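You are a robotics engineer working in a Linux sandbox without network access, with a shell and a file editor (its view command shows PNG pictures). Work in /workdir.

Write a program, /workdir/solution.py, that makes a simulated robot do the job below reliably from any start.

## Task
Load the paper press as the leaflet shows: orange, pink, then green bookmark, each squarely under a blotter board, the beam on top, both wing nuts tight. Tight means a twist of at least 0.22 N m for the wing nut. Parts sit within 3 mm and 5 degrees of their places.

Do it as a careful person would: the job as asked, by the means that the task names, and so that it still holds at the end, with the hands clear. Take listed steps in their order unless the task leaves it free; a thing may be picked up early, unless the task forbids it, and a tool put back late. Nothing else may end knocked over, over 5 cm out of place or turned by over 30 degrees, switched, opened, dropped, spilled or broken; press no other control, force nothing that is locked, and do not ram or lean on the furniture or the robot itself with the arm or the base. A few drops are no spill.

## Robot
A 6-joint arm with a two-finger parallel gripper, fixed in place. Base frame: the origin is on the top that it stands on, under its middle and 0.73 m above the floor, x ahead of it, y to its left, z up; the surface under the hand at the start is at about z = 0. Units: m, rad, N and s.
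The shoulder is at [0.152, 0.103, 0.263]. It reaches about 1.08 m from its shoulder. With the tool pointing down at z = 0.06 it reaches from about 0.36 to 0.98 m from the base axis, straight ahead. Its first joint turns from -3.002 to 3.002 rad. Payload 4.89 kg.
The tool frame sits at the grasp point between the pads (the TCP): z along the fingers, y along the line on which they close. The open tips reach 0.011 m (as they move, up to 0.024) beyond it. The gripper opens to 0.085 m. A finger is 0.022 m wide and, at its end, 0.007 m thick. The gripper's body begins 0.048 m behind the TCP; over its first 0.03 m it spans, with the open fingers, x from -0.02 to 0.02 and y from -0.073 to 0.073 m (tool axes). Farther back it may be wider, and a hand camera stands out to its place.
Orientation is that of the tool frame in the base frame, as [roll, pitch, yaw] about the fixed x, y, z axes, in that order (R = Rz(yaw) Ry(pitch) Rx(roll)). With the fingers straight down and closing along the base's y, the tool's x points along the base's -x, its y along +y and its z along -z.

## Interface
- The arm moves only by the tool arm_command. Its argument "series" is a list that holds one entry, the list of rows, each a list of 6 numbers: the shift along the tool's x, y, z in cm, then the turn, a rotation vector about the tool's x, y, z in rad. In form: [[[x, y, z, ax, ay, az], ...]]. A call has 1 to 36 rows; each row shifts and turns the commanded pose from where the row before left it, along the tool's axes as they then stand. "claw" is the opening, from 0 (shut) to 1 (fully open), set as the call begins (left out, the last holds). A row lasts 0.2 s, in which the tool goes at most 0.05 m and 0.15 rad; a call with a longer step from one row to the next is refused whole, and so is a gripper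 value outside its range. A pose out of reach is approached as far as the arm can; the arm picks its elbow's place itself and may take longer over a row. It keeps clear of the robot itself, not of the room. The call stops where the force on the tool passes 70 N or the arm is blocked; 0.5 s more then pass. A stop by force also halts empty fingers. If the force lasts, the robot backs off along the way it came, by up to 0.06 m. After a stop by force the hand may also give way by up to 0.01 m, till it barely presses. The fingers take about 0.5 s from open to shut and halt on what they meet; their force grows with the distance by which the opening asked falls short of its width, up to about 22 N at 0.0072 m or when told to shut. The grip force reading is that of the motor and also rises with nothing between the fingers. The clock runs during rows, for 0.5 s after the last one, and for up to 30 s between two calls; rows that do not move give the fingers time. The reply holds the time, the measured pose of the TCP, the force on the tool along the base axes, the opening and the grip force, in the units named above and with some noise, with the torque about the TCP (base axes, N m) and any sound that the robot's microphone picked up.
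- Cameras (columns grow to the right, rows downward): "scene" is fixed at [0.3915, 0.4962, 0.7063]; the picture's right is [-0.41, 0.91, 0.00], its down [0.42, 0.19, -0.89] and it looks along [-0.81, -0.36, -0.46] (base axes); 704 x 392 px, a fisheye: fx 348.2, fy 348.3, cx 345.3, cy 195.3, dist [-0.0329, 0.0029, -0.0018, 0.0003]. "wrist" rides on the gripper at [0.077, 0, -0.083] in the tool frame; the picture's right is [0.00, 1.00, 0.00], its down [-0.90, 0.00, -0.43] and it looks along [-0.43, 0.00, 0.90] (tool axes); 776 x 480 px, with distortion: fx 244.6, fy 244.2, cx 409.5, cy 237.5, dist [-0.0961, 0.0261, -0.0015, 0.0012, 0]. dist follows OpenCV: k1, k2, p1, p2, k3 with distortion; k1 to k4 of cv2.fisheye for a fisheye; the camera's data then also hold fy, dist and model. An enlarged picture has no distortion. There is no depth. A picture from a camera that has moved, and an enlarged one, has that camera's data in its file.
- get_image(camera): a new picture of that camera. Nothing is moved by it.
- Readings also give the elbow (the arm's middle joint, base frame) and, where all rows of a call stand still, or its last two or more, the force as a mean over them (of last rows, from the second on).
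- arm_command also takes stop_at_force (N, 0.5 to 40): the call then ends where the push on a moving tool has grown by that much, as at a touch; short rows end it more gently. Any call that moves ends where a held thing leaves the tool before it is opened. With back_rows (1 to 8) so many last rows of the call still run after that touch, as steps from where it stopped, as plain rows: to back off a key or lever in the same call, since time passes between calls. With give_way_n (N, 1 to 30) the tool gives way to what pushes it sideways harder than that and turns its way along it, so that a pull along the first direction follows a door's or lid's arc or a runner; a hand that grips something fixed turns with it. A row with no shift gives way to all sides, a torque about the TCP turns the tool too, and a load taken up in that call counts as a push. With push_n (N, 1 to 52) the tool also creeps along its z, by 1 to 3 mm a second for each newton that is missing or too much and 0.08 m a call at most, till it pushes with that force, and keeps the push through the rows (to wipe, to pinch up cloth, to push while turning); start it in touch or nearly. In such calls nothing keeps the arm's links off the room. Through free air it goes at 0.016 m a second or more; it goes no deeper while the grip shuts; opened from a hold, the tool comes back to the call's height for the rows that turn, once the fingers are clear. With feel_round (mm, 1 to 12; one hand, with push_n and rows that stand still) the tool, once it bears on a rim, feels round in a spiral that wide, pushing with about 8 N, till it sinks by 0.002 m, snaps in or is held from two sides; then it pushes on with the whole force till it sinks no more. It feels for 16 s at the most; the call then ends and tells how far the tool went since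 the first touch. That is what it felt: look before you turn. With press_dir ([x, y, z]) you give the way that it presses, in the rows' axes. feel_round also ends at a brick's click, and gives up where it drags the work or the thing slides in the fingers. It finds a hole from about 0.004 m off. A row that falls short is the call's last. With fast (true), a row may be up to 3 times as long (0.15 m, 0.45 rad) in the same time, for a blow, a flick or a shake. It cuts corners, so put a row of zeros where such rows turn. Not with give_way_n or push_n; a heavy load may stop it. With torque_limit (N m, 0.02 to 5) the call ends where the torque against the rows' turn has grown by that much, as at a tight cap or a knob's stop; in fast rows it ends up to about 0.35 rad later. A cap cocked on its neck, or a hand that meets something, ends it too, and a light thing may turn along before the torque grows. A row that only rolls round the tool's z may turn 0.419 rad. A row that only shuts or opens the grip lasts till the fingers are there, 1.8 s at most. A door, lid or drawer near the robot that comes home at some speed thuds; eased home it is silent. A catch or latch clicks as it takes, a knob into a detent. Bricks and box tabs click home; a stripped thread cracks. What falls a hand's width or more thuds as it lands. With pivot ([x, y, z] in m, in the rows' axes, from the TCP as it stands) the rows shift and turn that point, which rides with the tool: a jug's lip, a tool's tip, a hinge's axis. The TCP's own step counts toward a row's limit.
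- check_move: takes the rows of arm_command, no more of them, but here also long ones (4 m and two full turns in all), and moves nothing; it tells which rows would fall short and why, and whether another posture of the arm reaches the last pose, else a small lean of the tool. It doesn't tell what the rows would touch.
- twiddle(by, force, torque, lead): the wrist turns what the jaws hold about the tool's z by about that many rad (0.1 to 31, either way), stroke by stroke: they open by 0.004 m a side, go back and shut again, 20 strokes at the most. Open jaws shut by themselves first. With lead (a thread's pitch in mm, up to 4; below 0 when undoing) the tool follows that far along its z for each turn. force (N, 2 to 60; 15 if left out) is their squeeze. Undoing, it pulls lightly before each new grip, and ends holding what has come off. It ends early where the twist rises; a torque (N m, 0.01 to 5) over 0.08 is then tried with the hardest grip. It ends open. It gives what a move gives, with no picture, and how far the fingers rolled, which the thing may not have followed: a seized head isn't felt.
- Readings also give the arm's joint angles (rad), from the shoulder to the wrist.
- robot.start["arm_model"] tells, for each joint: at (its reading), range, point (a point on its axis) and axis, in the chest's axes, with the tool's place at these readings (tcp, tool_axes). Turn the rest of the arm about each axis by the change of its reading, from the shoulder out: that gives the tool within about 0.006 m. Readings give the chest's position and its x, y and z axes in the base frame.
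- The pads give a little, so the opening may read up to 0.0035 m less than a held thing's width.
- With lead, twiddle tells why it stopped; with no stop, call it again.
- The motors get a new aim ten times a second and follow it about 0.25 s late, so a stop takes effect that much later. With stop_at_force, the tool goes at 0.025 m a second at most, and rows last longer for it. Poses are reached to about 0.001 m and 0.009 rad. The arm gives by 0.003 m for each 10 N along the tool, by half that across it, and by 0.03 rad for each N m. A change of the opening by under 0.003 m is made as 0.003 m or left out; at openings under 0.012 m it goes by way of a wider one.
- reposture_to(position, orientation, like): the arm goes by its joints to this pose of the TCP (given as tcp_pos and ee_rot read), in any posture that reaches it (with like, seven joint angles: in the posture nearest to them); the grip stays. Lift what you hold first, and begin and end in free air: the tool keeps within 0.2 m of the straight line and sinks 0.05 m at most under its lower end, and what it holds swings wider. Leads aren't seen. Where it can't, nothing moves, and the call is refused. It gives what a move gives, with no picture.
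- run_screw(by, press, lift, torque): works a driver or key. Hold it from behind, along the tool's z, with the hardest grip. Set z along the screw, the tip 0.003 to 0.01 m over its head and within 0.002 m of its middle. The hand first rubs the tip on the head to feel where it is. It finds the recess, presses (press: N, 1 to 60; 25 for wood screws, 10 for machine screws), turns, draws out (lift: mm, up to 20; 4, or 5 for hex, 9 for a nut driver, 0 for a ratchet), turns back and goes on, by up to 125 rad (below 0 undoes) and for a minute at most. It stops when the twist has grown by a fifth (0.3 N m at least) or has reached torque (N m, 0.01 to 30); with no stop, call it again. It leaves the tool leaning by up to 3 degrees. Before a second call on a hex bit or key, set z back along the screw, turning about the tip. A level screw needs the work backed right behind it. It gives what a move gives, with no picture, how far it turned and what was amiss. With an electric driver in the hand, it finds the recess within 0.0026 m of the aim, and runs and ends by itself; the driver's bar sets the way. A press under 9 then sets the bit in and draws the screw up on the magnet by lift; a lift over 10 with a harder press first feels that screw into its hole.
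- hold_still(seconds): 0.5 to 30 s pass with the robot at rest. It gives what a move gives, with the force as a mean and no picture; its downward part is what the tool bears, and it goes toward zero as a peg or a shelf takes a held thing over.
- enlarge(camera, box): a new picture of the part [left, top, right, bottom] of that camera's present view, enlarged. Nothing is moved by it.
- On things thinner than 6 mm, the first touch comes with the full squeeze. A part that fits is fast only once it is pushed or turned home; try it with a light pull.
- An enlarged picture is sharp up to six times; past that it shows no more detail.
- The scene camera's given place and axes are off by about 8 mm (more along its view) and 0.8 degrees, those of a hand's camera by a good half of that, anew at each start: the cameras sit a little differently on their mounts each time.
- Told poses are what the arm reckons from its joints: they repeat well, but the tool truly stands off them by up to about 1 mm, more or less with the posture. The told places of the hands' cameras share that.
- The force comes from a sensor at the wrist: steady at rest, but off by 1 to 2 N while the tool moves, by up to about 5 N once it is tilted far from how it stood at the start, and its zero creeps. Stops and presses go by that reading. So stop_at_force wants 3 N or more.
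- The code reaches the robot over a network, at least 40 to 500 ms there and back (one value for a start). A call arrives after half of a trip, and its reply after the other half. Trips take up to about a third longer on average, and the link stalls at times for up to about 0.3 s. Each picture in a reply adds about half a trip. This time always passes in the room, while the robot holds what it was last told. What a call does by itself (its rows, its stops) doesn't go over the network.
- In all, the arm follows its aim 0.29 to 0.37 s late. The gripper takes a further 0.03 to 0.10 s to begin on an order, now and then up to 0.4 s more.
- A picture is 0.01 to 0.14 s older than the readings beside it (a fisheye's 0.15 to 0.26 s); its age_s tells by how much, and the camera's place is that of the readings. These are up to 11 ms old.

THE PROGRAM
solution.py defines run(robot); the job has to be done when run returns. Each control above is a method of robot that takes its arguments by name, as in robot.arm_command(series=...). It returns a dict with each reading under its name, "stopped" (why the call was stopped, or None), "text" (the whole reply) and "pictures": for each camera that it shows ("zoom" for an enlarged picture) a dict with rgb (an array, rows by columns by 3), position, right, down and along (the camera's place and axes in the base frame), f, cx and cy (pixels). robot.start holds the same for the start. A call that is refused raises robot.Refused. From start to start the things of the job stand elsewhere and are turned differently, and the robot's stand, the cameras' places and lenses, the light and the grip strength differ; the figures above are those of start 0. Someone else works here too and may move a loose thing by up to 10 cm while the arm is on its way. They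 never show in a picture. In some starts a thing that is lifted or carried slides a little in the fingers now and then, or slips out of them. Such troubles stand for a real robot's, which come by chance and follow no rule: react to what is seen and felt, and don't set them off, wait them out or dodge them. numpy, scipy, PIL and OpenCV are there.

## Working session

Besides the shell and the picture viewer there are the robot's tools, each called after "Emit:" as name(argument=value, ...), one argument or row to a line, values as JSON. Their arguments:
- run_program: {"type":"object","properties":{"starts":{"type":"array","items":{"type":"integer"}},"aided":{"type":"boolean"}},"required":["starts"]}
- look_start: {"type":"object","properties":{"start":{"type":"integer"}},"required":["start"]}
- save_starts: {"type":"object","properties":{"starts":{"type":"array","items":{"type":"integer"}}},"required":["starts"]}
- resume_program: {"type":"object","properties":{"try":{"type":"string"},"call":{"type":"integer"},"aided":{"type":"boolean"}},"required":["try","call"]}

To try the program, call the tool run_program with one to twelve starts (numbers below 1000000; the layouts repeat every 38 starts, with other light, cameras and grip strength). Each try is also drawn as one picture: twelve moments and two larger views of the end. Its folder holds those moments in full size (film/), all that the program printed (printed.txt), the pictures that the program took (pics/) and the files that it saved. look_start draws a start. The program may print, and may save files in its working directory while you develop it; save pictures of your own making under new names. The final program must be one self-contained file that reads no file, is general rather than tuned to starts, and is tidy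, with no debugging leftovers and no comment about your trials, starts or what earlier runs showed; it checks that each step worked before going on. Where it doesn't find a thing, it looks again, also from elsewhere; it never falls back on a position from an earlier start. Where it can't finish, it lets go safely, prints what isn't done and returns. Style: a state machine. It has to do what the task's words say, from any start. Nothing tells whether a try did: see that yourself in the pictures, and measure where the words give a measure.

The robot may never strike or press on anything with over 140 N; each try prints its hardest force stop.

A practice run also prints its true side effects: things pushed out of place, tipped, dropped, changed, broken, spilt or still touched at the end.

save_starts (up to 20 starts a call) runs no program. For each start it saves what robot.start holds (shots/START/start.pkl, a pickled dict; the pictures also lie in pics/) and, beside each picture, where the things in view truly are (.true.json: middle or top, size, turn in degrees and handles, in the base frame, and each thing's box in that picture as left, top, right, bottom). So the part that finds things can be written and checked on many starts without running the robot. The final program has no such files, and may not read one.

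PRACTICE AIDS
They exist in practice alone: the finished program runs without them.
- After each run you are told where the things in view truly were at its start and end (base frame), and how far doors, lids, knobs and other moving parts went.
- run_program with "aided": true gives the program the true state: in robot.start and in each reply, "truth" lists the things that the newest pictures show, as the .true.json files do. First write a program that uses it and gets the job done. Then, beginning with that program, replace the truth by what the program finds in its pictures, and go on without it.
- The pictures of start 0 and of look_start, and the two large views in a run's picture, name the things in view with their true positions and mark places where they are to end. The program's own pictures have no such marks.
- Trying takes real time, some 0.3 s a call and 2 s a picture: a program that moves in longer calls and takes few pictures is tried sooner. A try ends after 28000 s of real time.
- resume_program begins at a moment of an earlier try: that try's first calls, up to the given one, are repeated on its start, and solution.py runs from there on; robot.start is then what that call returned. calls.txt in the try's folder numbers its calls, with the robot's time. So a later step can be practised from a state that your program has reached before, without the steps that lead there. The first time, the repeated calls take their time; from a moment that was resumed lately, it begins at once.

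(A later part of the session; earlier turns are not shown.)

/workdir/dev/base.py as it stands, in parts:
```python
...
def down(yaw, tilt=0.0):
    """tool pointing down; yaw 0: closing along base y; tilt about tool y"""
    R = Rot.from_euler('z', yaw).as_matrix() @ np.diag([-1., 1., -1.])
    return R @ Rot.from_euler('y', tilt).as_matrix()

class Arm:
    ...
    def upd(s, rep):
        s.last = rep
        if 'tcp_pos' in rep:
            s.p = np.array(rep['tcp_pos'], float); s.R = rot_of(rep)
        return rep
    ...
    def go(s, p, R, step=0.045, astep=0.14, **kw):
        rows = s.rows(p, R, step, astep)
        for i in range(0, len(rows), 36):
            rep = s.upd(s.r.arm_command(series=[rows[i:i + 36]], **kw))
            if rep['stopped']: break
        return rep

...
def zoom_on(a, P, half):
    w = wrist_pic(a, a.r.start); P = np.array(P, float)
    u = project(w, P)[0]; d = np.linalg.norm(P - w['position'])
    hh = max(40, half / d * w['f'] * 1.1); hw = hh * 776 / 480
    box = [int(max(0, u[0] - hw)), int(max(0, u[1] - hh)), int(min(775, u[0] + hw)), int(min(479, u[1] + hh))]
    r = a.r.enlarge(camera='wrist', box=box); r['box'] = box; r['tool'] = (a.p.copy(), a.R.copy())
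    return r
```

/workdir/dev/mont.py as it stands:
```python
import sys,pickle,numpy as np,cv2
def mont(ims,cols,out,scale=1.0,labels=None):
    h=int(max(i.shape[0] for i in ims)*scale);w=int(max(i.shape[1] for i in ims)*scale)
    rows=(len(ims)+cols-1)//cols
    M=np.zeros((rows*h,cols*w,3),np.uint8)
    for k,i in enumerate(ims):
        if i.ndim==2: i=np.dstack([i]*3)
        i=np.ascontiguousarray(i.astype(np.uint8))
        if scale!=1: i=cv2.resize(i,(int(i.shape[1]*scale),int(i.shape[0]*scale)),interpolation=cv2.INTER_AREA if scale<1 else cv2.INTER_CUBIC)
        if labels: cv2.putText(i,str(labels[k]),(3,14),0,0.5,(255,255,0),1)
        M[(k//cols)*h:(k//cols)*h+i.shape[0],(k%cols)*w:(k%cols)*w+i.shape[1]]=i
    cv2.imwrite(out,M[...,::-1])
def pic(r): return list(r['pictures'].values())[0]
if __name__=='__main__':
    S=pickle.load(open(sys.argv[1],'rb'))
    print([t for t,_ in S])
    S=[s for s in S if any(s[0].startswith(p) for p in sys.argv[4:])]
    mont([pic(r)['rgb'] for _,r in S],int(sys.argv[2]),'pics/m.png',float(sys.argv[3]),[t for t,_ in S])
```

View /workdir/pics/m1.png

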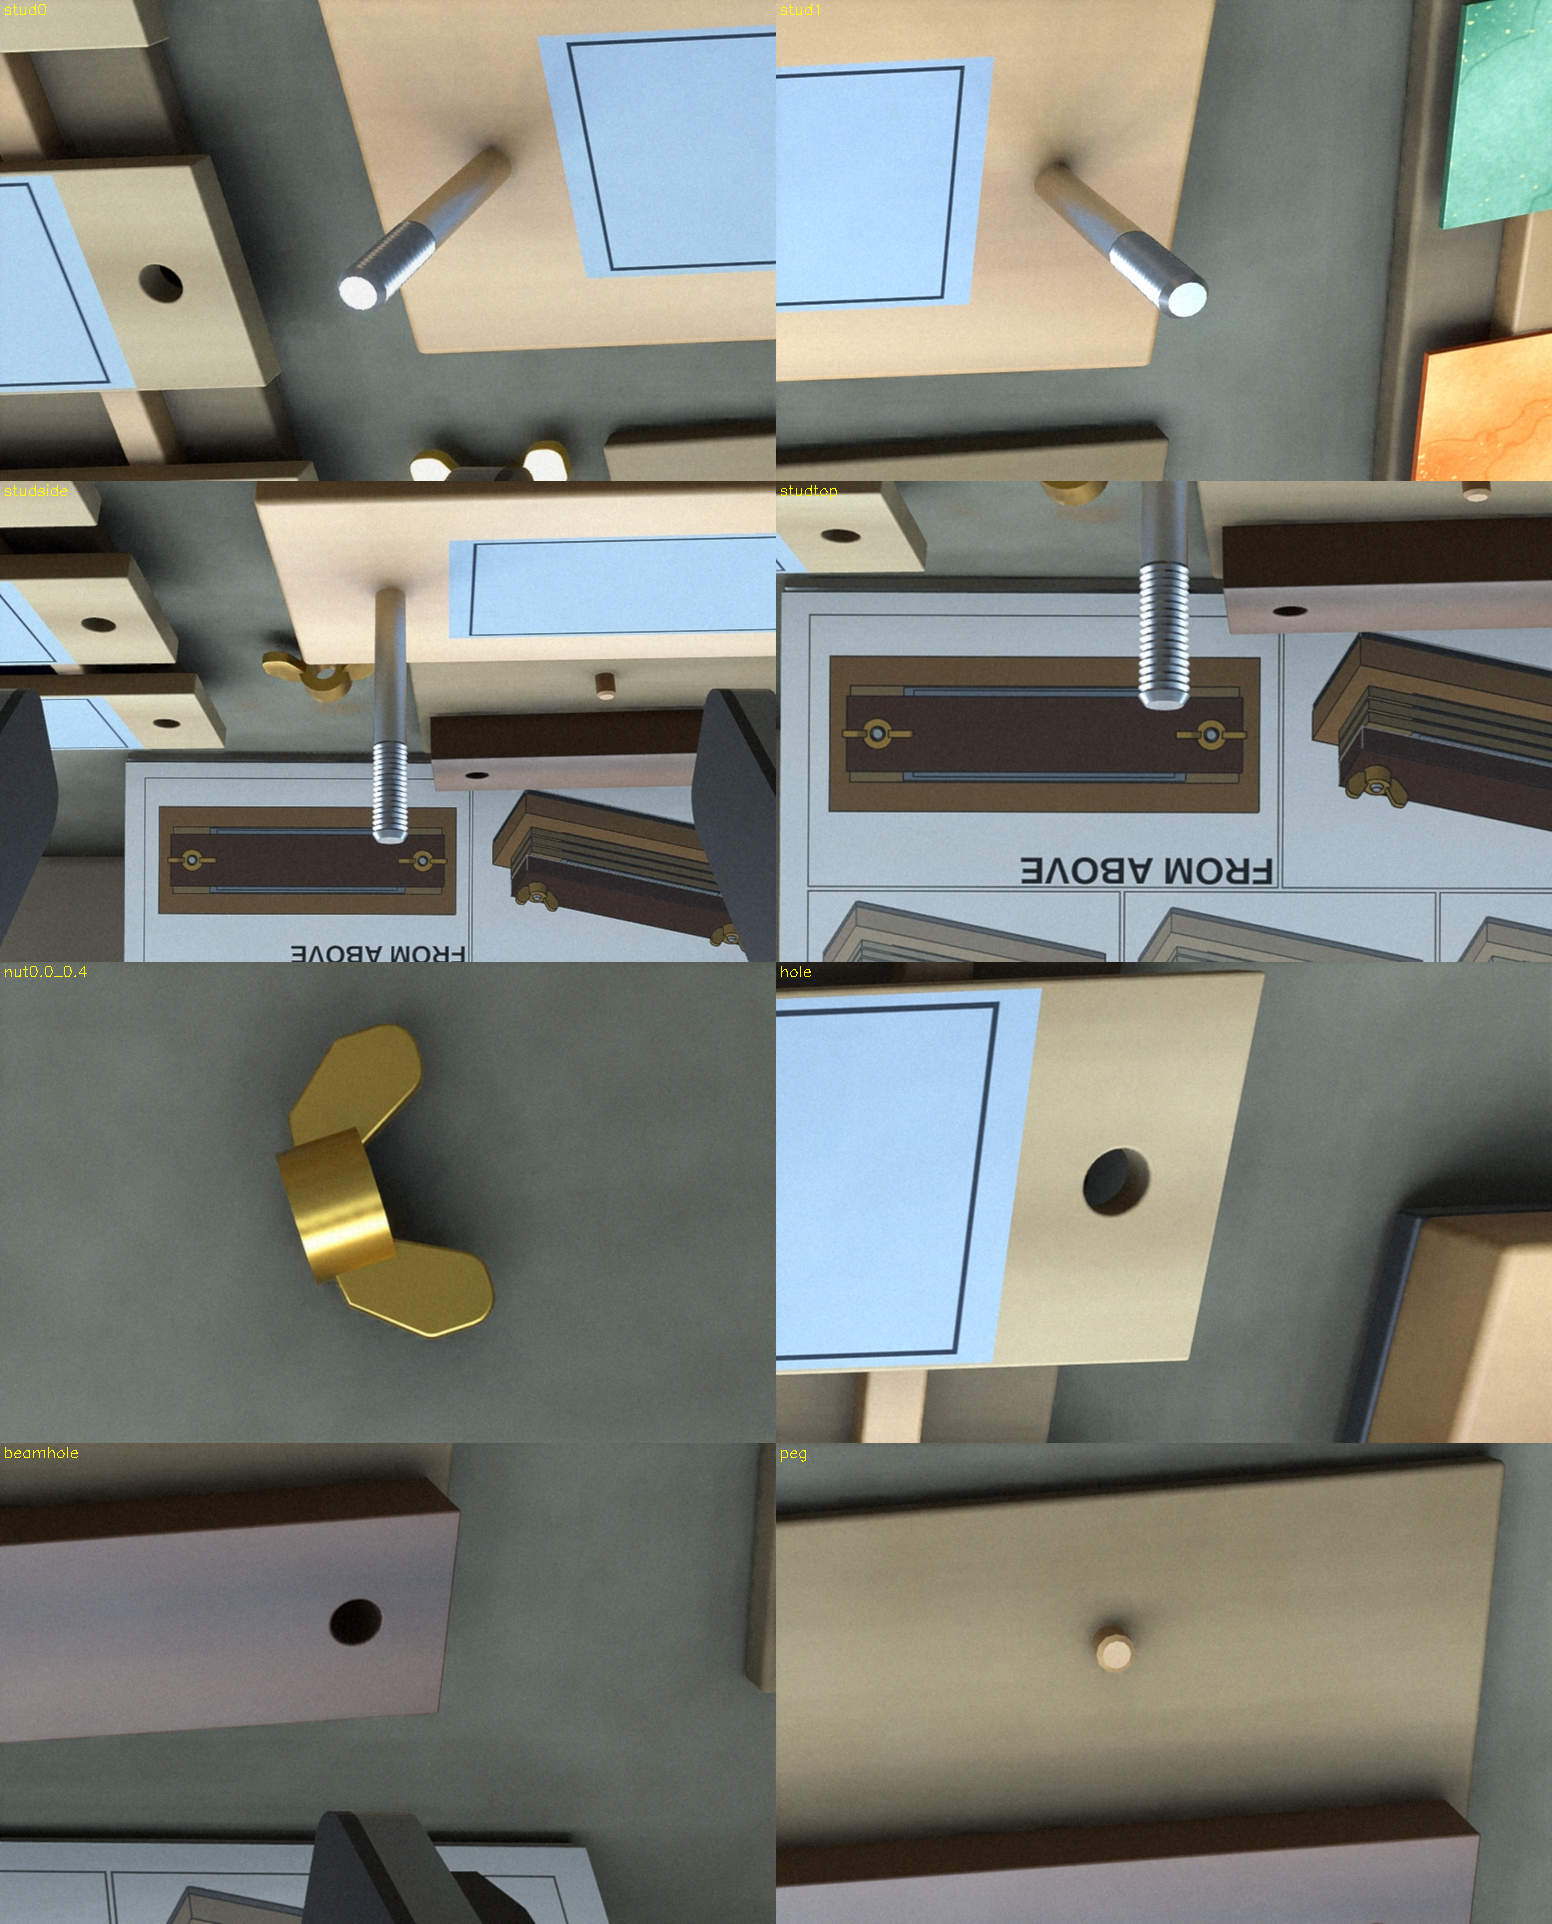

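View /workdir/pics/m.png

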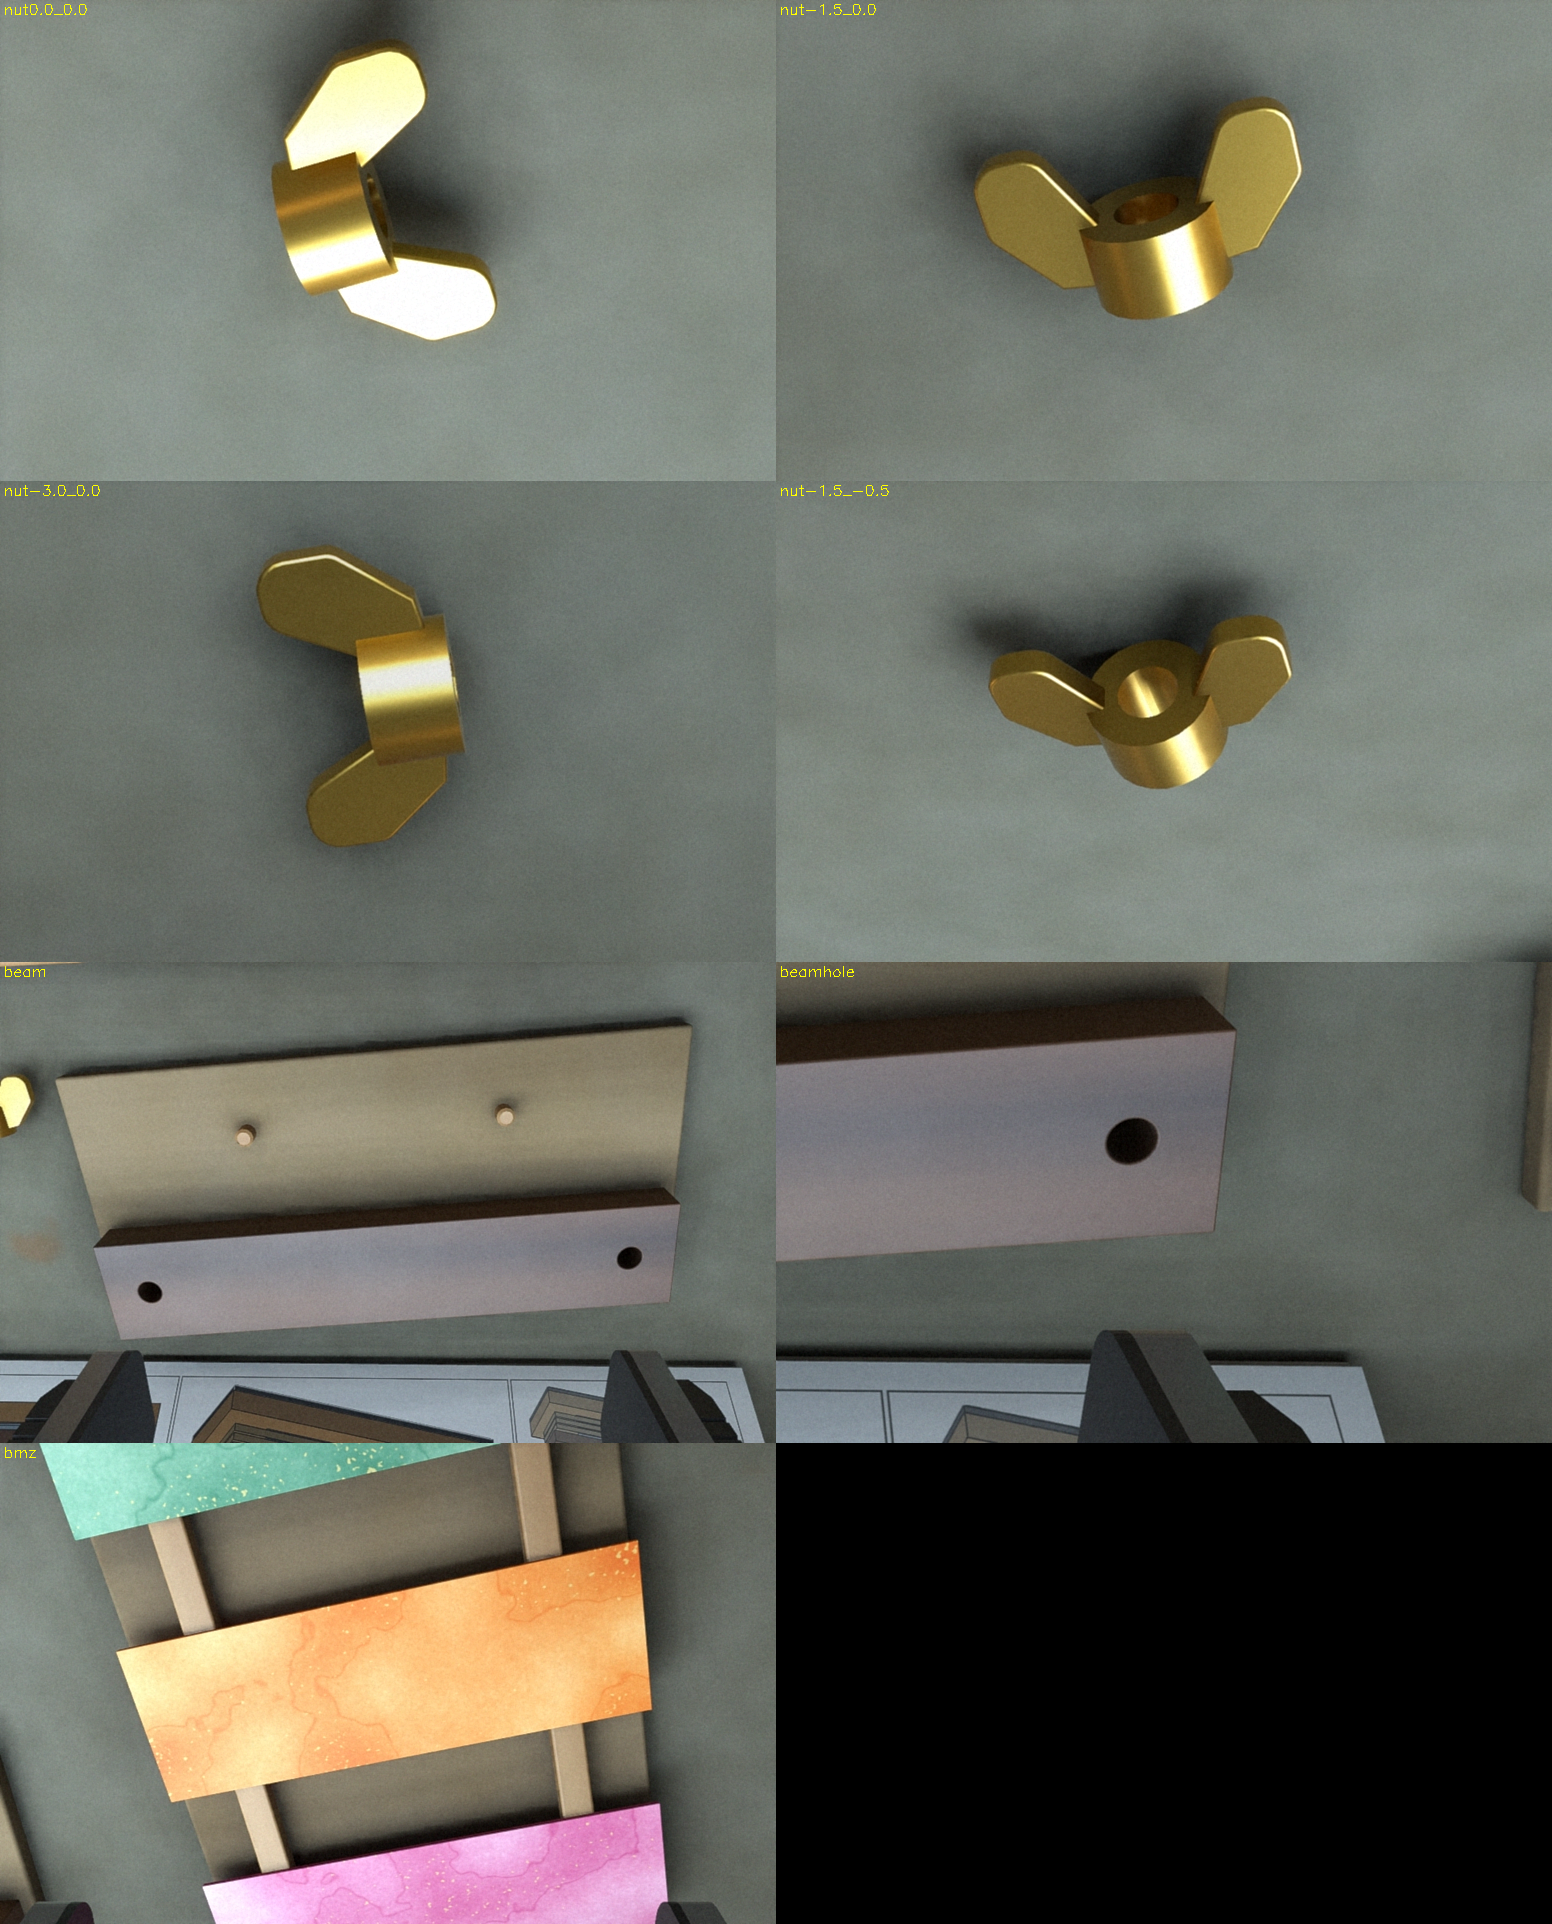

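```bash
cd /workdir; cat > dev/meas.py <<'E'
import sys,pickle,numpy as np,cv2
from scipy.spatial.transform import Rotation as Rot
from scipy.optimize import least_squares
from scipy.ndimage import map_coordinates, gaussian_filter
sys.path.insert(0,'dev')
from mont import *
S=pickle.load(open('runs/005_start0/shots.pkl','rb'))
def proj(p,m,P,off=0):
    R0=np.array([p['right'],p['down'],p['along']]).T
    U,_,Vt=np.linalg.svd(R0);R0=U@Vt
    R=R0@Rot.from_rotvec(m[3:]).as_matrix(); c=(P-(p['position']+R0@m[:3]))@R
    x,y=c[:,0]/c[:,2],c[:,1]/c[:,2]
    if 'dist' in p:
        k1,k2,p1,p2,k3=p['dist'];r2=x*x+y*y;s=1+r2*(k1+r2*(k2+r2*k3))
        x,y=x*s+2*p1*x*y+p2*(r2+2*x*x),y*s+p1*(r2+2*y*y)+2*p2*x*y
    return np.stack([p['f']*x+p['cx']+off,p.get('fy',p['f'])*y+p['cy']+off],1)
def rectpts(o,L,W,n=14):
    t=np.linspace(-.9,.9,n);Q=[];T=[]
    for s in(-1,1):
        Q+= [(a*L/2,s*W/2,0) for a in t];T+=[(1,0,0)]*n
        Q+= [(s*L/2,a*W/2,0) for a in t];T+=[(0,1,0)]*n
    R=Rot.from_euler('z',o[3]).as_matrix()
    return np.array(Q)@R.T+o[:3],np.array(T)@R.T
V=[(t,pic(r)) for t,r in S if t.startswith('base') or t in('stud0','stud1','studside','top')]
x=np.r_[np.zeros(6),0.251,-0.547,0.024,np.radians(-87),0.15,0.05,0]
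def measure(p,x,rng):
    P,T=rectpts(x[6:10],x[10],x[11]);u=proj(p,x[:6],P,x[12]);d=proj(p,x[:6],P+T*1e-3,x[12])-u
    sc=np.linalg.norm(d,axis=1).mean();d/=np.linalg.norm(d,axis=1)[:,None];n=d[:,::-1]*[1,-1]
    g=p['rgb'].astype(float).mean(2);sg=max(.8,sc*.4);rid=gaussian_filter(g,sg*2.5)-gaussian_filter(g,sg)
    s=np.arange(-rng*sc-1,rng*sc+1,.25);q=u[:,None]+s[None,:,None]*n[:,None]
    pr=sum(map_coordinates(rid,[(q+k*d[:,None])[...,1],(q+k*d[:,None])[...,0]],order=1) for k in(-2,-1,0,1,2))/5
    # thin dark line with bright on both sides
    k=int(sc*1.2/.25)+2
    G=sum(map_coordinates(gaussian_filter(g,sg*.7),[(q+kk*d[:,None])[...,1],(q+kk*d[:,None])[...,0]],order=1) for kk in(-2,-1,0,1,2))/5
    Gp=np.pad(G,((0,0),(k,k)),'edge');pr=np.minimum(Gp[:,:-2*k],Gp[:,2*k:])-G
    i=pr.argmax(1);ok=(pr.max(1)>8)&(u>3).all(1)&(u[:,0]<772)&(u[:,1]<476)
    j=np.array([max(0,a-k)+np.argmin(G[r,max(0,a-k):a+k+1]) for r,a in enumerate(i)])
    return u+s[j][:,None]*n,n,ok,sc
for rng in(9,6,3,1.5,1,1):
    M=[measure(p,x,rng) for _,p in V]
    def res(x,split=False):
        P,_=rectpts(x[6:10],x[10],x[11])
        r=[(((proj(p,x[:6],P,x[12])-m[0])*m[1]).sum(1)/m[3])[m[2]] for (_,p),m in zip(V,M)]
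        return r if split else np.concatenate(r)
    x=least_squares(res,x,loss='cauchy',f_scale=rng/5,x_scale=[1e-3]*12+[.3]).x
    print(np.round(x[:3]*1e3,2),np.round(np.degrees(x[3:6]),2),np.round(x[6:9]*1e3,2),np.degrees(x[9]).round(2),np.round(x[10:12]*1e3,2),x[12].round(2))
for (t,_),r in zip(V,res(x,True)): print(t,len(r),np.median(abs(r)).round(3))
np.save('dev/x0.npy',x)
E
python3 dev/meas.py
```

```text
[  3.58   3.53 -11.81] [-0.24 -0.55 -0.06] [ 251.39 -546.77   31.07] -87.39 [152.54  50.43] -0.4
[  3.54   3.8  -11.97] [-0.2  -0.54 -0.04] [ 251.38 -546.77   31.22] -87.4 [152.57  50.44] -0.41
[  3.37   3.41 -11.47] [-0.25 -0.49 -0.11] [ 251.4  -546.76   30.91] -87.32 [152.43  50.39] -0.42
[  3.2    3.3  -11.27] [-0.27 -0.45 -0.15] [ 251.39 -546.75   30.78] -87.26 [152.37  50.37] -0.41
[  3.18   3.16 -11.41] [-0.31 -0.45 -0.13] [ 251.39 -546.75   30.9 ] -87.29 [152.38  50.37] -0.4
[  2.94   2.96 -10.73] [-0.3  -0.38 -0.24] [ 251.39 -546.75   30.4 ] -87.15 [152.24  50.32] -0.4
top 51 0.388
base0.0 56 0.219
basez0.0 56 0.056
base1.2 56 0.03
basez1.2 56 0.06
base-1.5 56 0.233
basez-1.5 56 0.074
base-3.0 56 0.226
basez-3.0 56 0.052
base0.0 56 0.218
basez0.0 56 0.054
stud0 21 0.034
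stud1 20 0.029
studside 28 0.064
```

```bash
cd /workdir; cat > dev/meas2.py <<'E'
exec(open('dev/meas.py').read().split('for rng in')[0])
x=np.r_[np.load('dev/x0.npy'),0,0,0]
def off(p,x): return x[13:15] if 'dist' in p else x[[12,15]]
_pr=proj
def proj(p,m,P,o=0): return _pr(p,m,P,0)+o
def gn(res,x,sc,free,it=10):
    for _ in range(it):
        r=res(x);J=np.stack([(res(x+np.eye(len(x))[i]*1e-6)-r)/1e-6 for i in free],1)
        w=1/(1+(r/sc)**2);x=x.copy();x[free]-=np.linalg.solve(J.T@(J*w[:,None]),J.T@(w*r))
    return x,np.sqrt(np.diag(np.linalg.inv(J.T@J)))*0.05
for rng in(2,1.5,1,1):
    M=[measure(p,np.r_[x[:12],-.4],rng) for _,p in V]
    def res(x,split=False):
        P,_=rectpts(x[6:10],x[10],x[11])
        r=[(((proj(p,x[:6],P,off(p,x))-m[0])*m[1]).sum(1)/m[3])[m[2]] for (_,p),m in zip(V,M)]
        return r if split else np.concatenate(r)
    x,sd=gn(res,x,0.3,list(range(16)))
    print(np.round(x[:3]*1e3,2),np.round(np.degrees(x[3:6]),2),np.round(x[6:9]*1e3,2),np.degrees(x[9]).round(2),np.round(x[10:12]*1e3,2),x[12:].round(2))
print((sd*1e3).round(2))
for (t,p),r in zip(V,res(x,True)): print(t,len(r),np.median(abs(r)).round(3),[r[i*14:i*14+14].mean().round(2) for i in range(4)] if len(r)==56 else '',p['f'],p['cx'],p['cy'],p['age_s'])
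np.save('dev/x1.npy',x)
for t,r in S:
    if 'box' in r: print(t,r['box'],pic(r)['f'],pic(r)['cx'],pic(r)['cy'],pic(r)['rgb'].shape)
E
python3 dev/meas2.py
```

```text
[  3.18   3.07 -11.01] [-0.28 -0.44 -0.19] [ 251.39 -546.75   30.57] -87.23 [152.32  50.34] [-0.36 -0.42 -0.45 -0.58]
[  3.35   3.34 -11.46] [-0.26 -0.49 -0.11] [ 251.39 -546.76   30.92] -87.32 [152.42  50.38] [-0.4  -0.43 -0.44 -0.57]
[  3.18   3.01 -11.  ] [-0.3  -0.44 -0.18] [ 251.39 -546.77   30.59] -87.23 [152.31  50.35] [-0.37 -0.43 -0.43 -0.55]
[  3.24   3.06 -11.12] [-0.29 -0.45 -0.17] [ 251.39 -546.76   30.66] -87.25 [152.34  50.37] [-0.34 -0.42 -0.44 -0.58]
[2.000e-02 8.000e-02 1.100e-01 1.900e-01 1.300e-01 3.200e-01 0.000e+00
 0.000e+00 8.000e-02 3.400e-01 3.000e-02 1.000e-02 4.826e+01 1.839e+01
 2.634e+01 6.645e+01]
top 53 0.226  244.6 409.5 237.5 0.035
base0.0 56 0.189 [np.float64(-0.04), np.float64(-0.18), np.float64(0.04), np.float64(-0.06)] 244.6 409.5 237.5 0.019
basez0.0 56 0.102 [np.float64(-0.05), np.float64(-0.06), np.float64(-0.05), np.float64(-0.07)] 594.5 387.8 323.4 0.02
base1.2 56 0.049 [np.float64(0.0), np.float64(-0.03), np.float64(-0.02), np.float64(0.1)] 244.6 409.5 237.5 0.019
basez1.2 56 0.019 [np.float64(0.02), np.float64(0.02), np.float64(-0.01), np.float64(0.08)] 594.7 387.9 320.8 0.03
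base-1.5 56 0.237 [np.float64(0.08), np.float64(0.21), np.float64(0.02), np.float64(-0.02)] 244.6 409.5 237.5 0.038
basez-1.5 56 0.086 [np.float64(-0.05), np.float64(0.22), np.float64(0.03), np.float64(-0.11)] 594.7 387.9 320.8 0.016
base-3.0 56 0.25 [np.float64(-0.04), np.float64(-0.01), np.float64(-0.06), np.float64(-0.06)] 244.6 409.5 237.5 0.037
basez-3.0 56 0.074 [np.float64(-0.04), np.float64(-0.02), np.float64(0.02), np.float64(-0.06)] 592.7 389.2 318.0 0.015
base0.0 56 0.188 [np.float64(0.08), np.float64(-0.01), np.float64(0.08), np.float64(0.07)] 244.6 409.5 237.5 0.017
basez0.0 56 0.065 [np.float64(0.01), np.float64(-0.0), np.float64(0.0), np.float64(0.04)] 594.5 387.8 323.4 0.038
stud0 21 0.057  1168.1 950.9 297.6 0.016
stud1 20 0.03  1157.2 -182.9 354.9 0.017
studside 28 0.057  973.0 388.6 66.5 0.019
basez0.0 [259, 112, 561, 299] 594.5 387.8 323.4 (481, 776, 3)
basez1.2 [259, 113, 561, 300] 594.7 387.9 320.8 (481, 776, 3)
basez-1.5 [259, 113, 561, 300] 594.7 387.9 320.8 (481, 776, 3)
basez-3.0 [258, 114, 561, 301] 592.7 389.2 318.0 (481, 776, 3)
basez0.0 [259, 112, 561, 299] 594.5 387.8 323.4 (481, 776, 3)
stud0 [222, 179, 373, 273] 1168.1 950.9 297.6 (481, 776, 3)
stud1 [448, 167, 601, 262] 1157.2 -182.9 354.9 (481, 776, 3)
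studside [315, 221, 504, 338] 973.0 388.6 66.5 (481, 776, 3)
studtop [345, 272, 475, 352] 1407.4 385.8 -199.5 (481, 776, 3)
nut0.0_0.4 [346, 143, 475, 223] 1435.3 382.6 566.3 (481, 776, 3)
nut0.0_0.0 [345, 201, 475, 281] 1444.9 385.3 219.0 (481, 776, 3)
nut-1.5_0.0 [346, 199, 475, 279] 1452.9 382.3 231.0 (481, 776, 3)
nut-3.0_0.0 [346, 199, 475, 279] 1452.9 382.3 231.0 (481, 776, 3)
nut-1.5_-0.5 [345, 200, 474, 280] 1452.9 388.5 225.1 (481, 776, 3)
nut0.0_-0.5 [343, 191, 473, 271] 1445.9 397.3 279.2 (481, 776, 3)
nut1.2_-0.5 [343, 191, 472, 271] 1452.9 400.6 279.4 (481, 776, 3)
boardz [240, 66, 580, 276] 517.4 388.4 393.3 (481, 776, 3)
hole [464, 132, 593, 212] 1355.3 -303.4 621.9 (481, 776, 3)
beam [277, 139, 543, 303] 684.7 387.4 288.7 (481, 776, 3)
beamhole [434, 210, 563, 290] 1405.2 -140.9 164.2 (481, 776, 3)
peg [394, 156, 523, 236] 1427.4 93.1 489.3 (481, 776, 3)
bmz [299, 141, 521, 278] 827.3 387.0 338.8 (481, 776, 3)
```

```bash
cd /workdir; cat > dev/meas3.py <<'E'
exec(open('dev/meas.py').read().split('for rng in')[0])
exec('def gn'+open('dev/meas2.py').read().split('def gn')[1].split('for rng')[0])
x=np.r_[np.load('dev/x1.npy')[:12],-.5,0]
_pr=proj
def pj(p,x,P):
    q=dict(p);q['f']=p['f']*(1+x[13]);q['fy']=p.get('fy',p['f'])*(1+x[13]);return _pr(q,x[:6],P,x[12])
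M=[measure(p,x,1.5) for _,p in V]
def res(x,split=False):
    P,_=rectpts(x[6:10],x[10],x[11])
    r=[(((pj(p,x,P)-m[0])*m[1]).sum(1)/m[3])[m[2]] for (_,p),m in zip(V,M)]
    return r if split else np.concatenate(r)
for free in (list(range(12)),list(range(12))+[13]):
    x,sd=gn(res,x,0.3,free)
    print(np.round(x[:3]*1e3,2),np.round(np.degrees(x[3:6]),2),np.round(x[6:9]*1e3,2),np.degrees(x[9]).round(2),np.round(x[10:12]*1e3,2),x[12:].round(4))
    for (t,p),r in zip(V,res(x,True)): print(t,len(r),np.median(abs(r)).round(3),end=' | ')
    print()
    if len(free)==12: np.save('dev/x1.npy',x); x1=x.copy()
print(res(x,True)[1].round(2).reshape(4,-1))
print(res(x,True)[2].round(2).reshape(4,-1))
x=x1
def ortho(p,c,yaw,z,hx,hy,res):
    a=np.arange(-hx,hx,res);b=np.arange(-hy,hy,res);A,B=np.meshgrid(a,b)
    P=np.stack([c[0]+A*np.cos(yaw)-B*np.sin(yaw),c[1]+A*np.sin(yaw)+B*np.cos(yaw),A*0+z],-1).reshape(-1,3)
    u=pj(p,x,P).reshape(len(b),len(a),2).astype(np.float32)
    im=cv2.remap(p['rgb'],u[...,0],u[...,1],cv2.INTER_CUBIC)
    return im
def grid(im,hx,hy,res,st):
    im=im.copy()
    for v in np.arange(-int(hx/st),int(hx/st)+1)*st:
        i=int(round((v+hx)/res));cv2.line(im,(i,0),(i,8),(255,0,0));cv2.line(im,(i,im.shape[0]//2-3),(i,im.shape[0]//2+3),(255,0,0));cv2.putText(im,'%d'%round(v*1e3),(i-8,20),0,.3,(255,0,0))
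    for v in np.arange(-int(hy/st),int(hy/st)+1)*st:
        i=int(round((v+hy)/res));cv2.line(im,(0,i),(8,i),(255,0,0));cv2.line(im,(im.shape[1]//2-3,i),(im.shape[1]//2+3,i),(255,0,0));cv2.putText(im,'%d'%round(v*1e3),(10,i+3),0,.3,(255,0,0))
    return im
D={t:pic(r) for t,r in S}
if __name__=='__main__':
  ims=[grid(ortho(D['basez0.0'],x[6:8],x[9],x[8],.14,.05,.0002),.14,.05,.0002,.01),
     grid(ortho(D['basez0.0'],x[6:8],x[9],.092,.14,.03,.0002),.14,.03,.0002,.01),
     grid(ortho(D['boardz'],[.208,-.827],np.radians(-88),.024,.14,.04,.0002),.14,.04,.0002,.01),
     grid(ortho(D['beam'],[.416,-.512],np.radians(-85),.026,.14,.07,.0002),.14,.07,.0002,.01)]
  cv2.imwrite('pics/m.png',np.vstack(ims)[...,::-1])
E
python3 dev/meas3.py
```

```text
[  3.31   3.06 -10.91] [-0.28 -0.48 -0.21] [ 251.39 -546.76   30.48] -87.22 [152.3   50.35] [-0.5  0. ]
top 52 0.348 | base0.0 56 0.201 | basez0.0 56 0.106 | base1.2 56 0.089 | basez1.2 56 0.054 | base-1.5 56 0.236 | basez-1.5 56 0.102 | base-3.0 56 0.147 | basez-3.0 56 0.058 | base0.0 56 0.207 | basez0.0 56 0.083 | stud0 21 0.069 | stud1 20 0.027 | studside 28 0.066 | 
[  3.25   2.69 -11.54] [-0.3  -0.44 -0.34] [ 251.4  -546.76   29.93] -87.07 [152.12  50.29] [-0.5     0.0058]
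top 52 0.377 | base0.0 56 0.189 | basez0.0 56 0.112 | base1.2 56 0.084 | basez1.2 56 0.058 | base-1.5 56 0.235 | basez-1.5 56 0.097 | base-3.0 56 0.141 | basez-3.0 56 0.064 | base0.0 56 0.193 | basez0.0 56 0.084 | stud0 21 0.065 | stud1 20 0.03 | studside 28 0.048 | 
[[-0.07  0.19 -0.07  0.19 -0.33  0.19 -0.33  0.19 -0.07 -0.59 -0.08 -0.34
   0.18 -0.08]
 [-0.   -0.26 -0.52  0.   -0.25 -0.51  0.01  0.01 -0.24 -0.24  0.28  0.03
  -0.23 -0.23]
 [-0.33  0.19 -0.59 -0.07 -0.6  -0.08  0.18  0.43 -0.09  0.43 -0.09  0.42
  -0.1   0.16]
 [-0.25 -0.26 -0.26 -0.26 -0.   -0.   -0.01 -0.01 -0.01 -0.01 -0.01  0.25
  -0.02 -0.02]]
[[-0.19 -0.08  0.02  0.12 -0.09  0.02  0.12 -0.09  0.01  0.12 -0.2  -0.1
   0.01  0.11]
 [-0.14 -0.14 -0.03 -0.03 -0.13 -0.13 -0.02 -0.02 -0.12 -0.12 -0.01 -0.11
  -0.11  0.  ]
 [ 0.02  0.12  0.12  0.11  0.11  0.11 -0.21 -0.11 -0.11 -0.11 -0.12 -0.12
  -0.12 -0.12]
 [-0.11 -0.11 -0.12 -0.12 -0.01 -0.02 -0.12 -0.13 -0.02 -0.13 -0.03 -0.03
  -0.03 -0.14]]
```

View /workdir/pics/m.png

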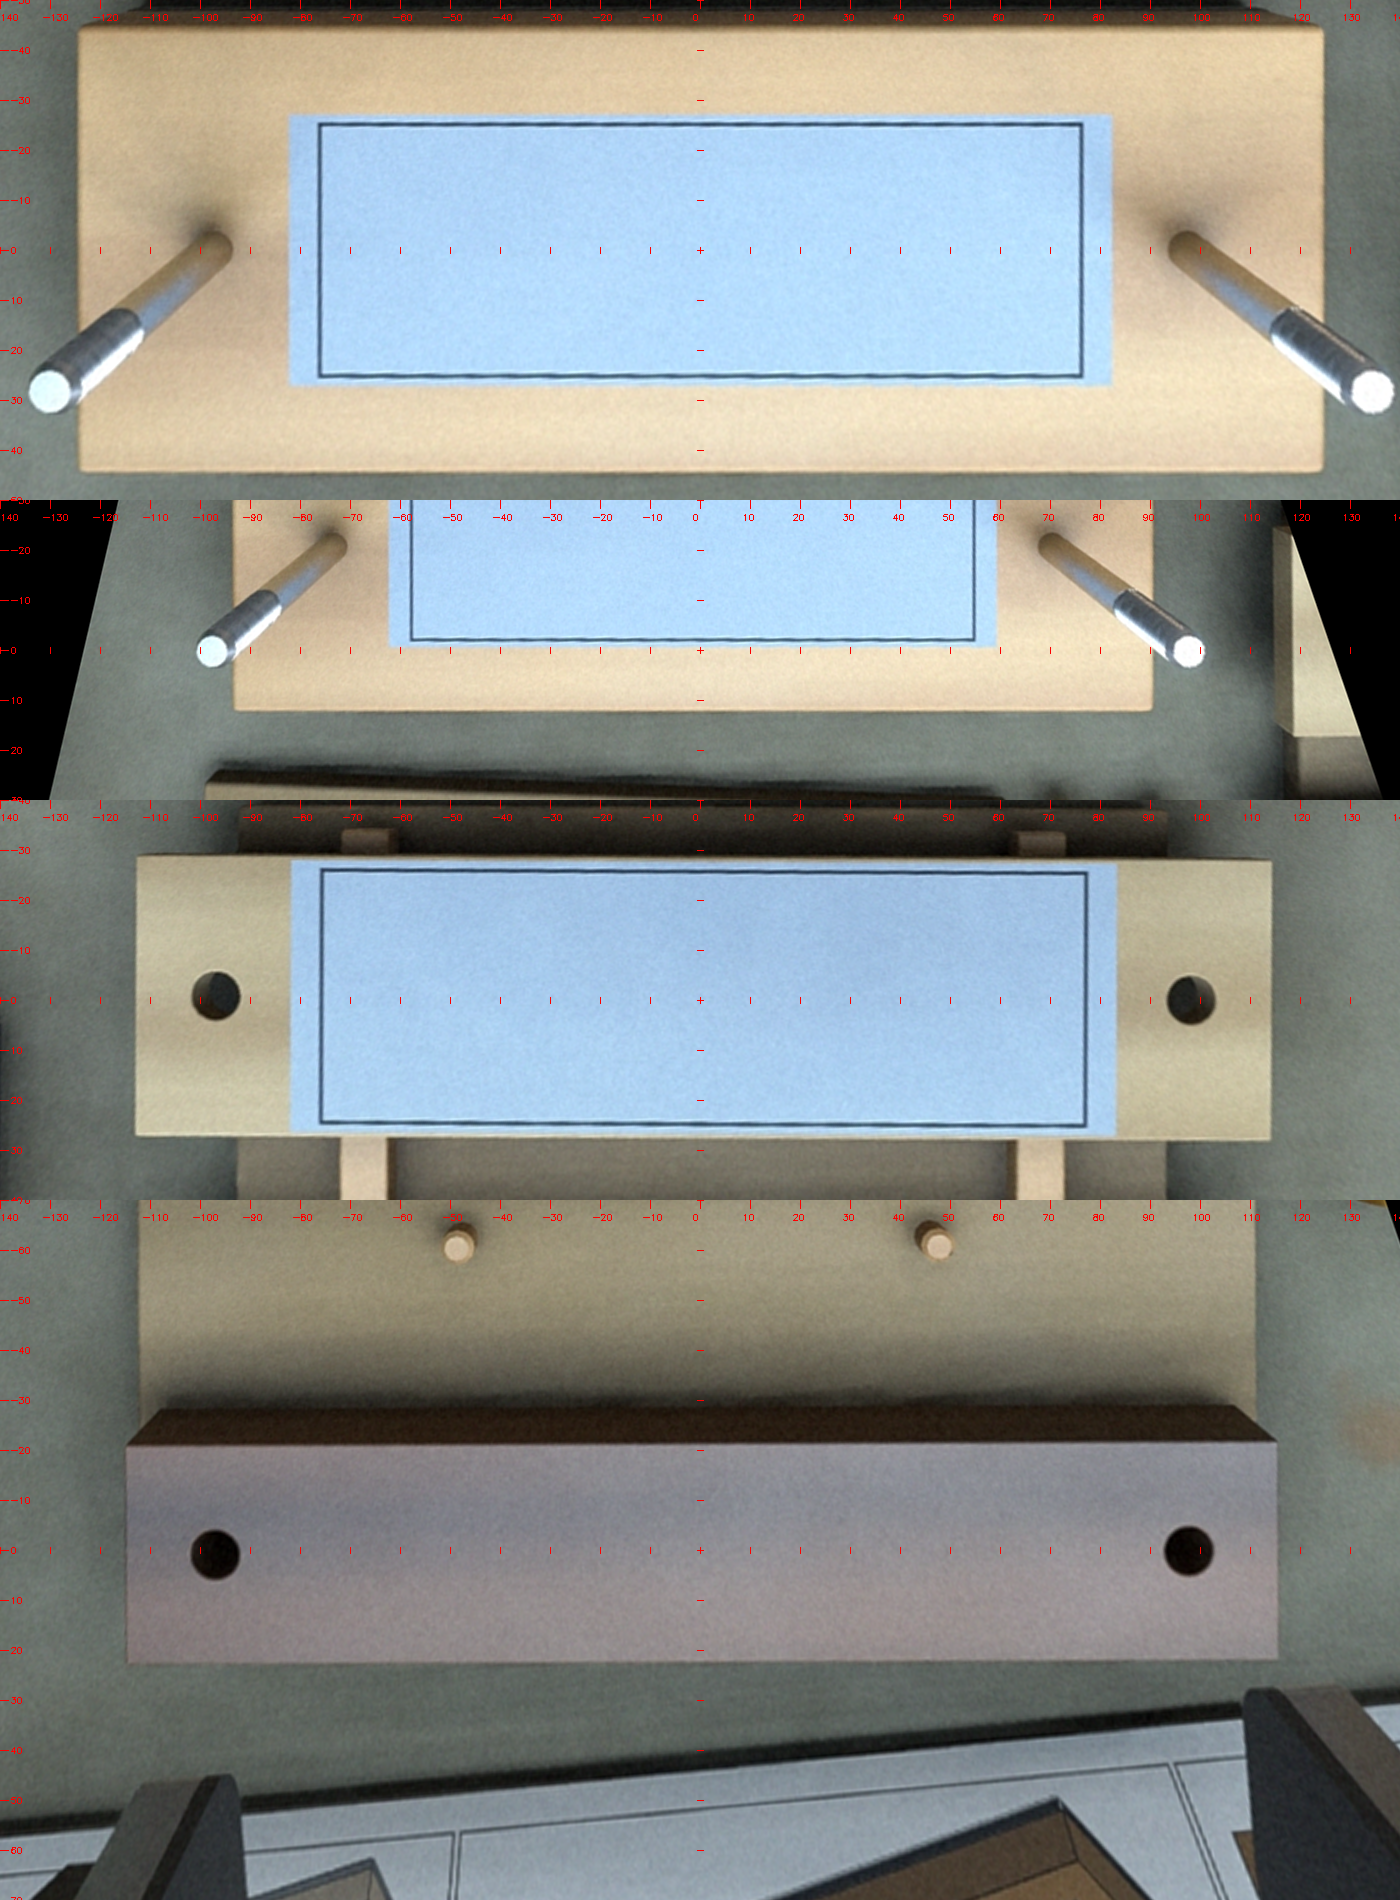

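```bash
cd /workdir; cat dev/base.py > solution.py; cat >> solution.py <<'E'

def run(robot):
    a = Arm(robot)
    shots = []
    def full(tag):
        r = robot.get_image(camera='wrist'); r['tool'] = (a.p.copy(), a.R.copy()); shots.append((tag, r)); return r
    def z(tag, P, half): shots.append((tag, zoom_on(a, P, half)))
    def st(tag, r): print(tag, r['time_s'], r['tcp_pos'], r['ee_rot'], 'F', r['ft_force'], 'w', r['gripper_width'], r['grip_force'], r['stopped'])
    Z = [[0.] * 6]
    def cmd(rows, **k): return a.upd(robot.arm_command(series=[rows], **k))
    a.go([0.45, -0.3, 0.36], down(0))
    a.go([0.05, -0.5, 0.30], down(-1.57))
    st('go', a.go([0.05, -0.5, 0.06], down(-1.57)))
    for i in range(2): st('zero', cmd(Z))
    for d in (.02, .02, .02, -.02, -.02, -.02, .1, -.1):
        st('x%.2f' % d, cmd([[d, 0, 0, 0, 0, 0]]))
    for d in (.003, .003, -.003, -.003):
        st('rz%.3f' % d, cmd([[0, 0, 0, 0, 0, d]]))
    for i in range(3): st('fix', a.go([0.05, -0.5, 0.06], down(-1.57)))
    for w in (85, 60, 50, 41, 18, 0):
        a.go([0.05, -0.5, 0.032], down(-1.57), claw=w / 85); cmd(Z * 2)
        r = cmd([[0, 0, .1, 0, 0, 0]] * 28, stop_at_force=4); st('touch %d' % w, r)
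        if w == 85: print(r['text'])
        st('   hold', a.upd(robot.hold_still(seconds=.5)))
        a.go([0.05, -0.5, 0.032], down(-1.57))
    a.go([0.05, -0.5, 0.15], down(-1.57), claw=62 / 85)
    for c, ws in (([0.302, -0.271], (54, 49, 46)), ([0.383, -0.254], (54, 48)), ([0.222, -0.288], (54, 0))):
        R = down(np.radians(-78))
        a.go(c + [0.13], R, claw=62 / 85); a.go(c + [0.05], R); st('at', a.go(c + [0.036], R))
        for w in ws:
            st('claw %d' % w, cmd(Z * 3, claw=w / 85))
        st('lift', a.go(c + [0.07], R)); full('held'); z('heldz', a.p - [0, 0, .02], .03)
        st('hold', a.upd(robot.hold_still(seconds=2)))
        a.go(c + [0.0365], R); cmd(Z * 3, claw=62 / 85); a.go(c + [0.13], R)
        print([t for t in full('after')['truth'] if 'bookmark' in t['name']])
    pickle.dump(shots, open('shots.pkl', 'wb'))
E
```

```text
(no output)
```

Emit:
run_program(
  starts=[0],
  aided=true,
)

```text
start 0: the program ran to its end; ended at 120 s after 91 calls; force stops 0; side effects: none; picture: runs/006_start0/film.png
truly, at the start (base frame, m): press base middle [0.251, -0.547, 0.046], turned -87.0 degrees; orange bookmark middle [0.302, -0.271, 0.017], turned -78.0 degrees; blotter board middle [0.208, -0.827, 0.02], turned -88.0 degrees; pink bookmark middle [0.383, -0.254, 0.017], turned -78.0 degrees; blotter board middle [0.289, -0.825, 0.02], turned -88.0 degrees; green bookmark middle [0.222, -0.288, 0.017], turned -78.0 degrees; blotter board middle [0.371, -0.822, 0.02], turned -88.0 degrees; press beam middle [0.416, -0.512, 0.017], turned -85.0 degrees; wing nut middle [0.352, -0.668, 0.009], turned -85.0 degrees; wing nut middle [0.09, -0.628, 0.009], turned -162.0 degrees; press leaflet middle [0.57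, -0.558, 0.133], turned -91.0 degrees; bookmark rest middle [0.302, -0.271, 0.008], turned -78.0 degrees; beam rest middle [0.386, -0.514, 0.008], turned -85.0 degrees
truly, at the end (base frame, m): press base middle [0.251, -0.547, 0.046], turned -87.0 degrees; orange bookmark middle [0.302, -0.27, 0.017], turned -78.0 degrees; blotter board middle [0.208, -0.827, 0.02], turned -88.0 degrees; pink bookmark middle [0.384, -0.254, 0.017], turned -78.0 degrees; blotter board middle [0.289, -0.825, 0.02], turned -88.0 degrees; green bookmark middle [0.222, -0.287, 0.017], turned -78.0 degrees; blotter board middle [0.371, -0.822, 0.02], turned -88.0 degrees; press beam middle [0.416, -0.512, 0.017], turned -85.0 degrees; wing nut middle [0.352, -0.668, 0.009], turned -85.0 degrees; wing nut middle [0.09, -0.628, 0.009], turned -162.0 degrees; bookmark rest middle [0.302, -0.271, 0.008], turned -78.0 degrees; beam rest middle [0.386, -0.514, 0.008], turned -85.0 degrees; orange t-shirt middle [0.301, 0.053, 0.036], its own corners (two of the hem, then the upper outer ends) [[0.305, -0.026, 0.005], [0.297, 0.046, 0.005], [0.399, 0.102, 0.005], [0.224, -0.002, 0.005]], the middle of its top edge [0.324, 0.137, 0.009], 21% lying open; shirt basket middle [0.31, 0.05, 0.043], turned 0.0 degrees; press leaflet middle [0.57, -0.558, 0.133], turned -91.0 degrees
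e': [0.15, 0.05, 0.002], 'yaw': -78.0, 'tilt': 0, 'foot_top_z': [0.016, 0.018]}, {'name': 'green bookmark', 'centre': [0.222, -0.288, 0.017], 'size': [0.15, 0.05, 0.002], 'yaw': -78.0, 'tilt': 0, 'foot_top_z': [0.016, 0.018]}, {'name': 'bookmark rest', 'centre': [0.302, -0.271, 0.008], 'size': [0.15, 0.24, 0.016], 'yaw': -78.0, 'tilt': 0, 'foot_top_z': [0.0, 0.016]}]
at 93.9 [0.3825, -0.2541, 0.0358] [-3.138, -0.002, 1.777] F [-0.3, -0.2, -0.5] w 0.062 0.1 None
claw 54 95.5 [0.3825, -0.2541, 0.0357] [-3.138, -0.002, 1.786] F [-0.1, 0.0, -0.5] w 0.054 0.1 None
claw 48 96.8 [0.3825, -0.2541, 0.0357] [-3.138, -0.002, 1.786] F [-0.2, -0.1, -0.6] w 0.0501 4.0 None
lift 97.9 [0.3823, -0.253, 0.07] [3.141, 0.001, 1.78] F [-0.2, 0.0, -1.4] w 0.0501 4.1 None
hold 100.9 [0.3823, -0.2532, 0.0698] [-3.14, 0.001, 1.78] F [-0.2, 0.0, -1.4] w 0.0501 4.1 None
[{'name': 'orange bookmark', 'centre': [0.302, -0.27, 0.017], 'size': [0.15, 0.05, 0.002], 'yaw': -78.0, 'tilt': 0, 'foot_top_z': [0.016, 0.018]}, {'name': 'pink bookmark', 'centre': [0.384, -0.254, 0.017], 'size': [0.15, 0.05, 0.002], 'yaw': -78.0, 'tilt': 0, 'foot_top_z': [0.016, 0.018]}, {'name': 'green bookmark', 'centre': [0.222, -0.288, 0.017], 'size': [0.15, 0.05, 0.002], 'yaw': -78.0, 'tilt': 0, 'foot_top_z': [0.016, 0.018]}, {'name': 'bookmark rest', 'centre': [0.302, -0.271, 0.008], 'size': [0.15, 0.24, 0.016], 'yaw': -78.0, 'tilt': 0, 'foot_top_z': [0.0, 0.016]}]
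at 108.6 [0.2221, -0.2876, 0.036] [-3.14, 0.004, 1.78] F [-0.5, 0.4, -0.6] w 0.0616 0.0 None
claw 54 110.2 [0.2223, -0.2887, 0.0358] [3.135, 0.002, 1.78] F [-0.4, 0.3, -0.8] w 0.0536 0.0 None
claw 0 111.7 [0.2223, -0.2887, 0.0357] [3.135, 0.002, 1.78] F [-0.4, 0.2, -0.7] w 0.0501 21.9 None
lift 112.8 [0.222, -0.2872, 0.0701] [-3.14, 0.0, 1.78] F [0.0, 0.0, -1.2] w 0.0501 22.2 None
hold 115.8 [0.222, -0.2872, 0.0702] [-3.138, -0.002, 1.78] F [-0.1, 0.0, -1.4] w 0.0501 21.3 None
[{'name': 'orange bookmark', 'centre': [0.302, -0.27, 0.017], 'size': [0.15, 0.05, 0.002], 'yaw': -78.0, 'tilt': 0, 'foot_top_z': [0.016, 0.018]}, {'name': 'pink bookmark', 'centre': [0.384, -0.254, 0.017], 'size': [0.15, 0.05, 0.002], 'yaw': -78.0, 'tilt': 0, 'foot_top_z': [0.016, 0.018]}, {'name': 'green bookmark', 'centre': [0.222, -0.287, 0.017], 'size': [0.15, 0.05, 0.002], 'yaw': -78.0, 'tilt': 0, 'foot_top_z': [0.016, 0.018]}, {'name': 'bookmark rest', 'centre': [0.302, -0.271, 0.008], 'size': [0.15, 0.24, 0.016], 'yaw': -78.0, 'tilt': 0, 'foot_top_z': [0.0, 0.016]}]
```

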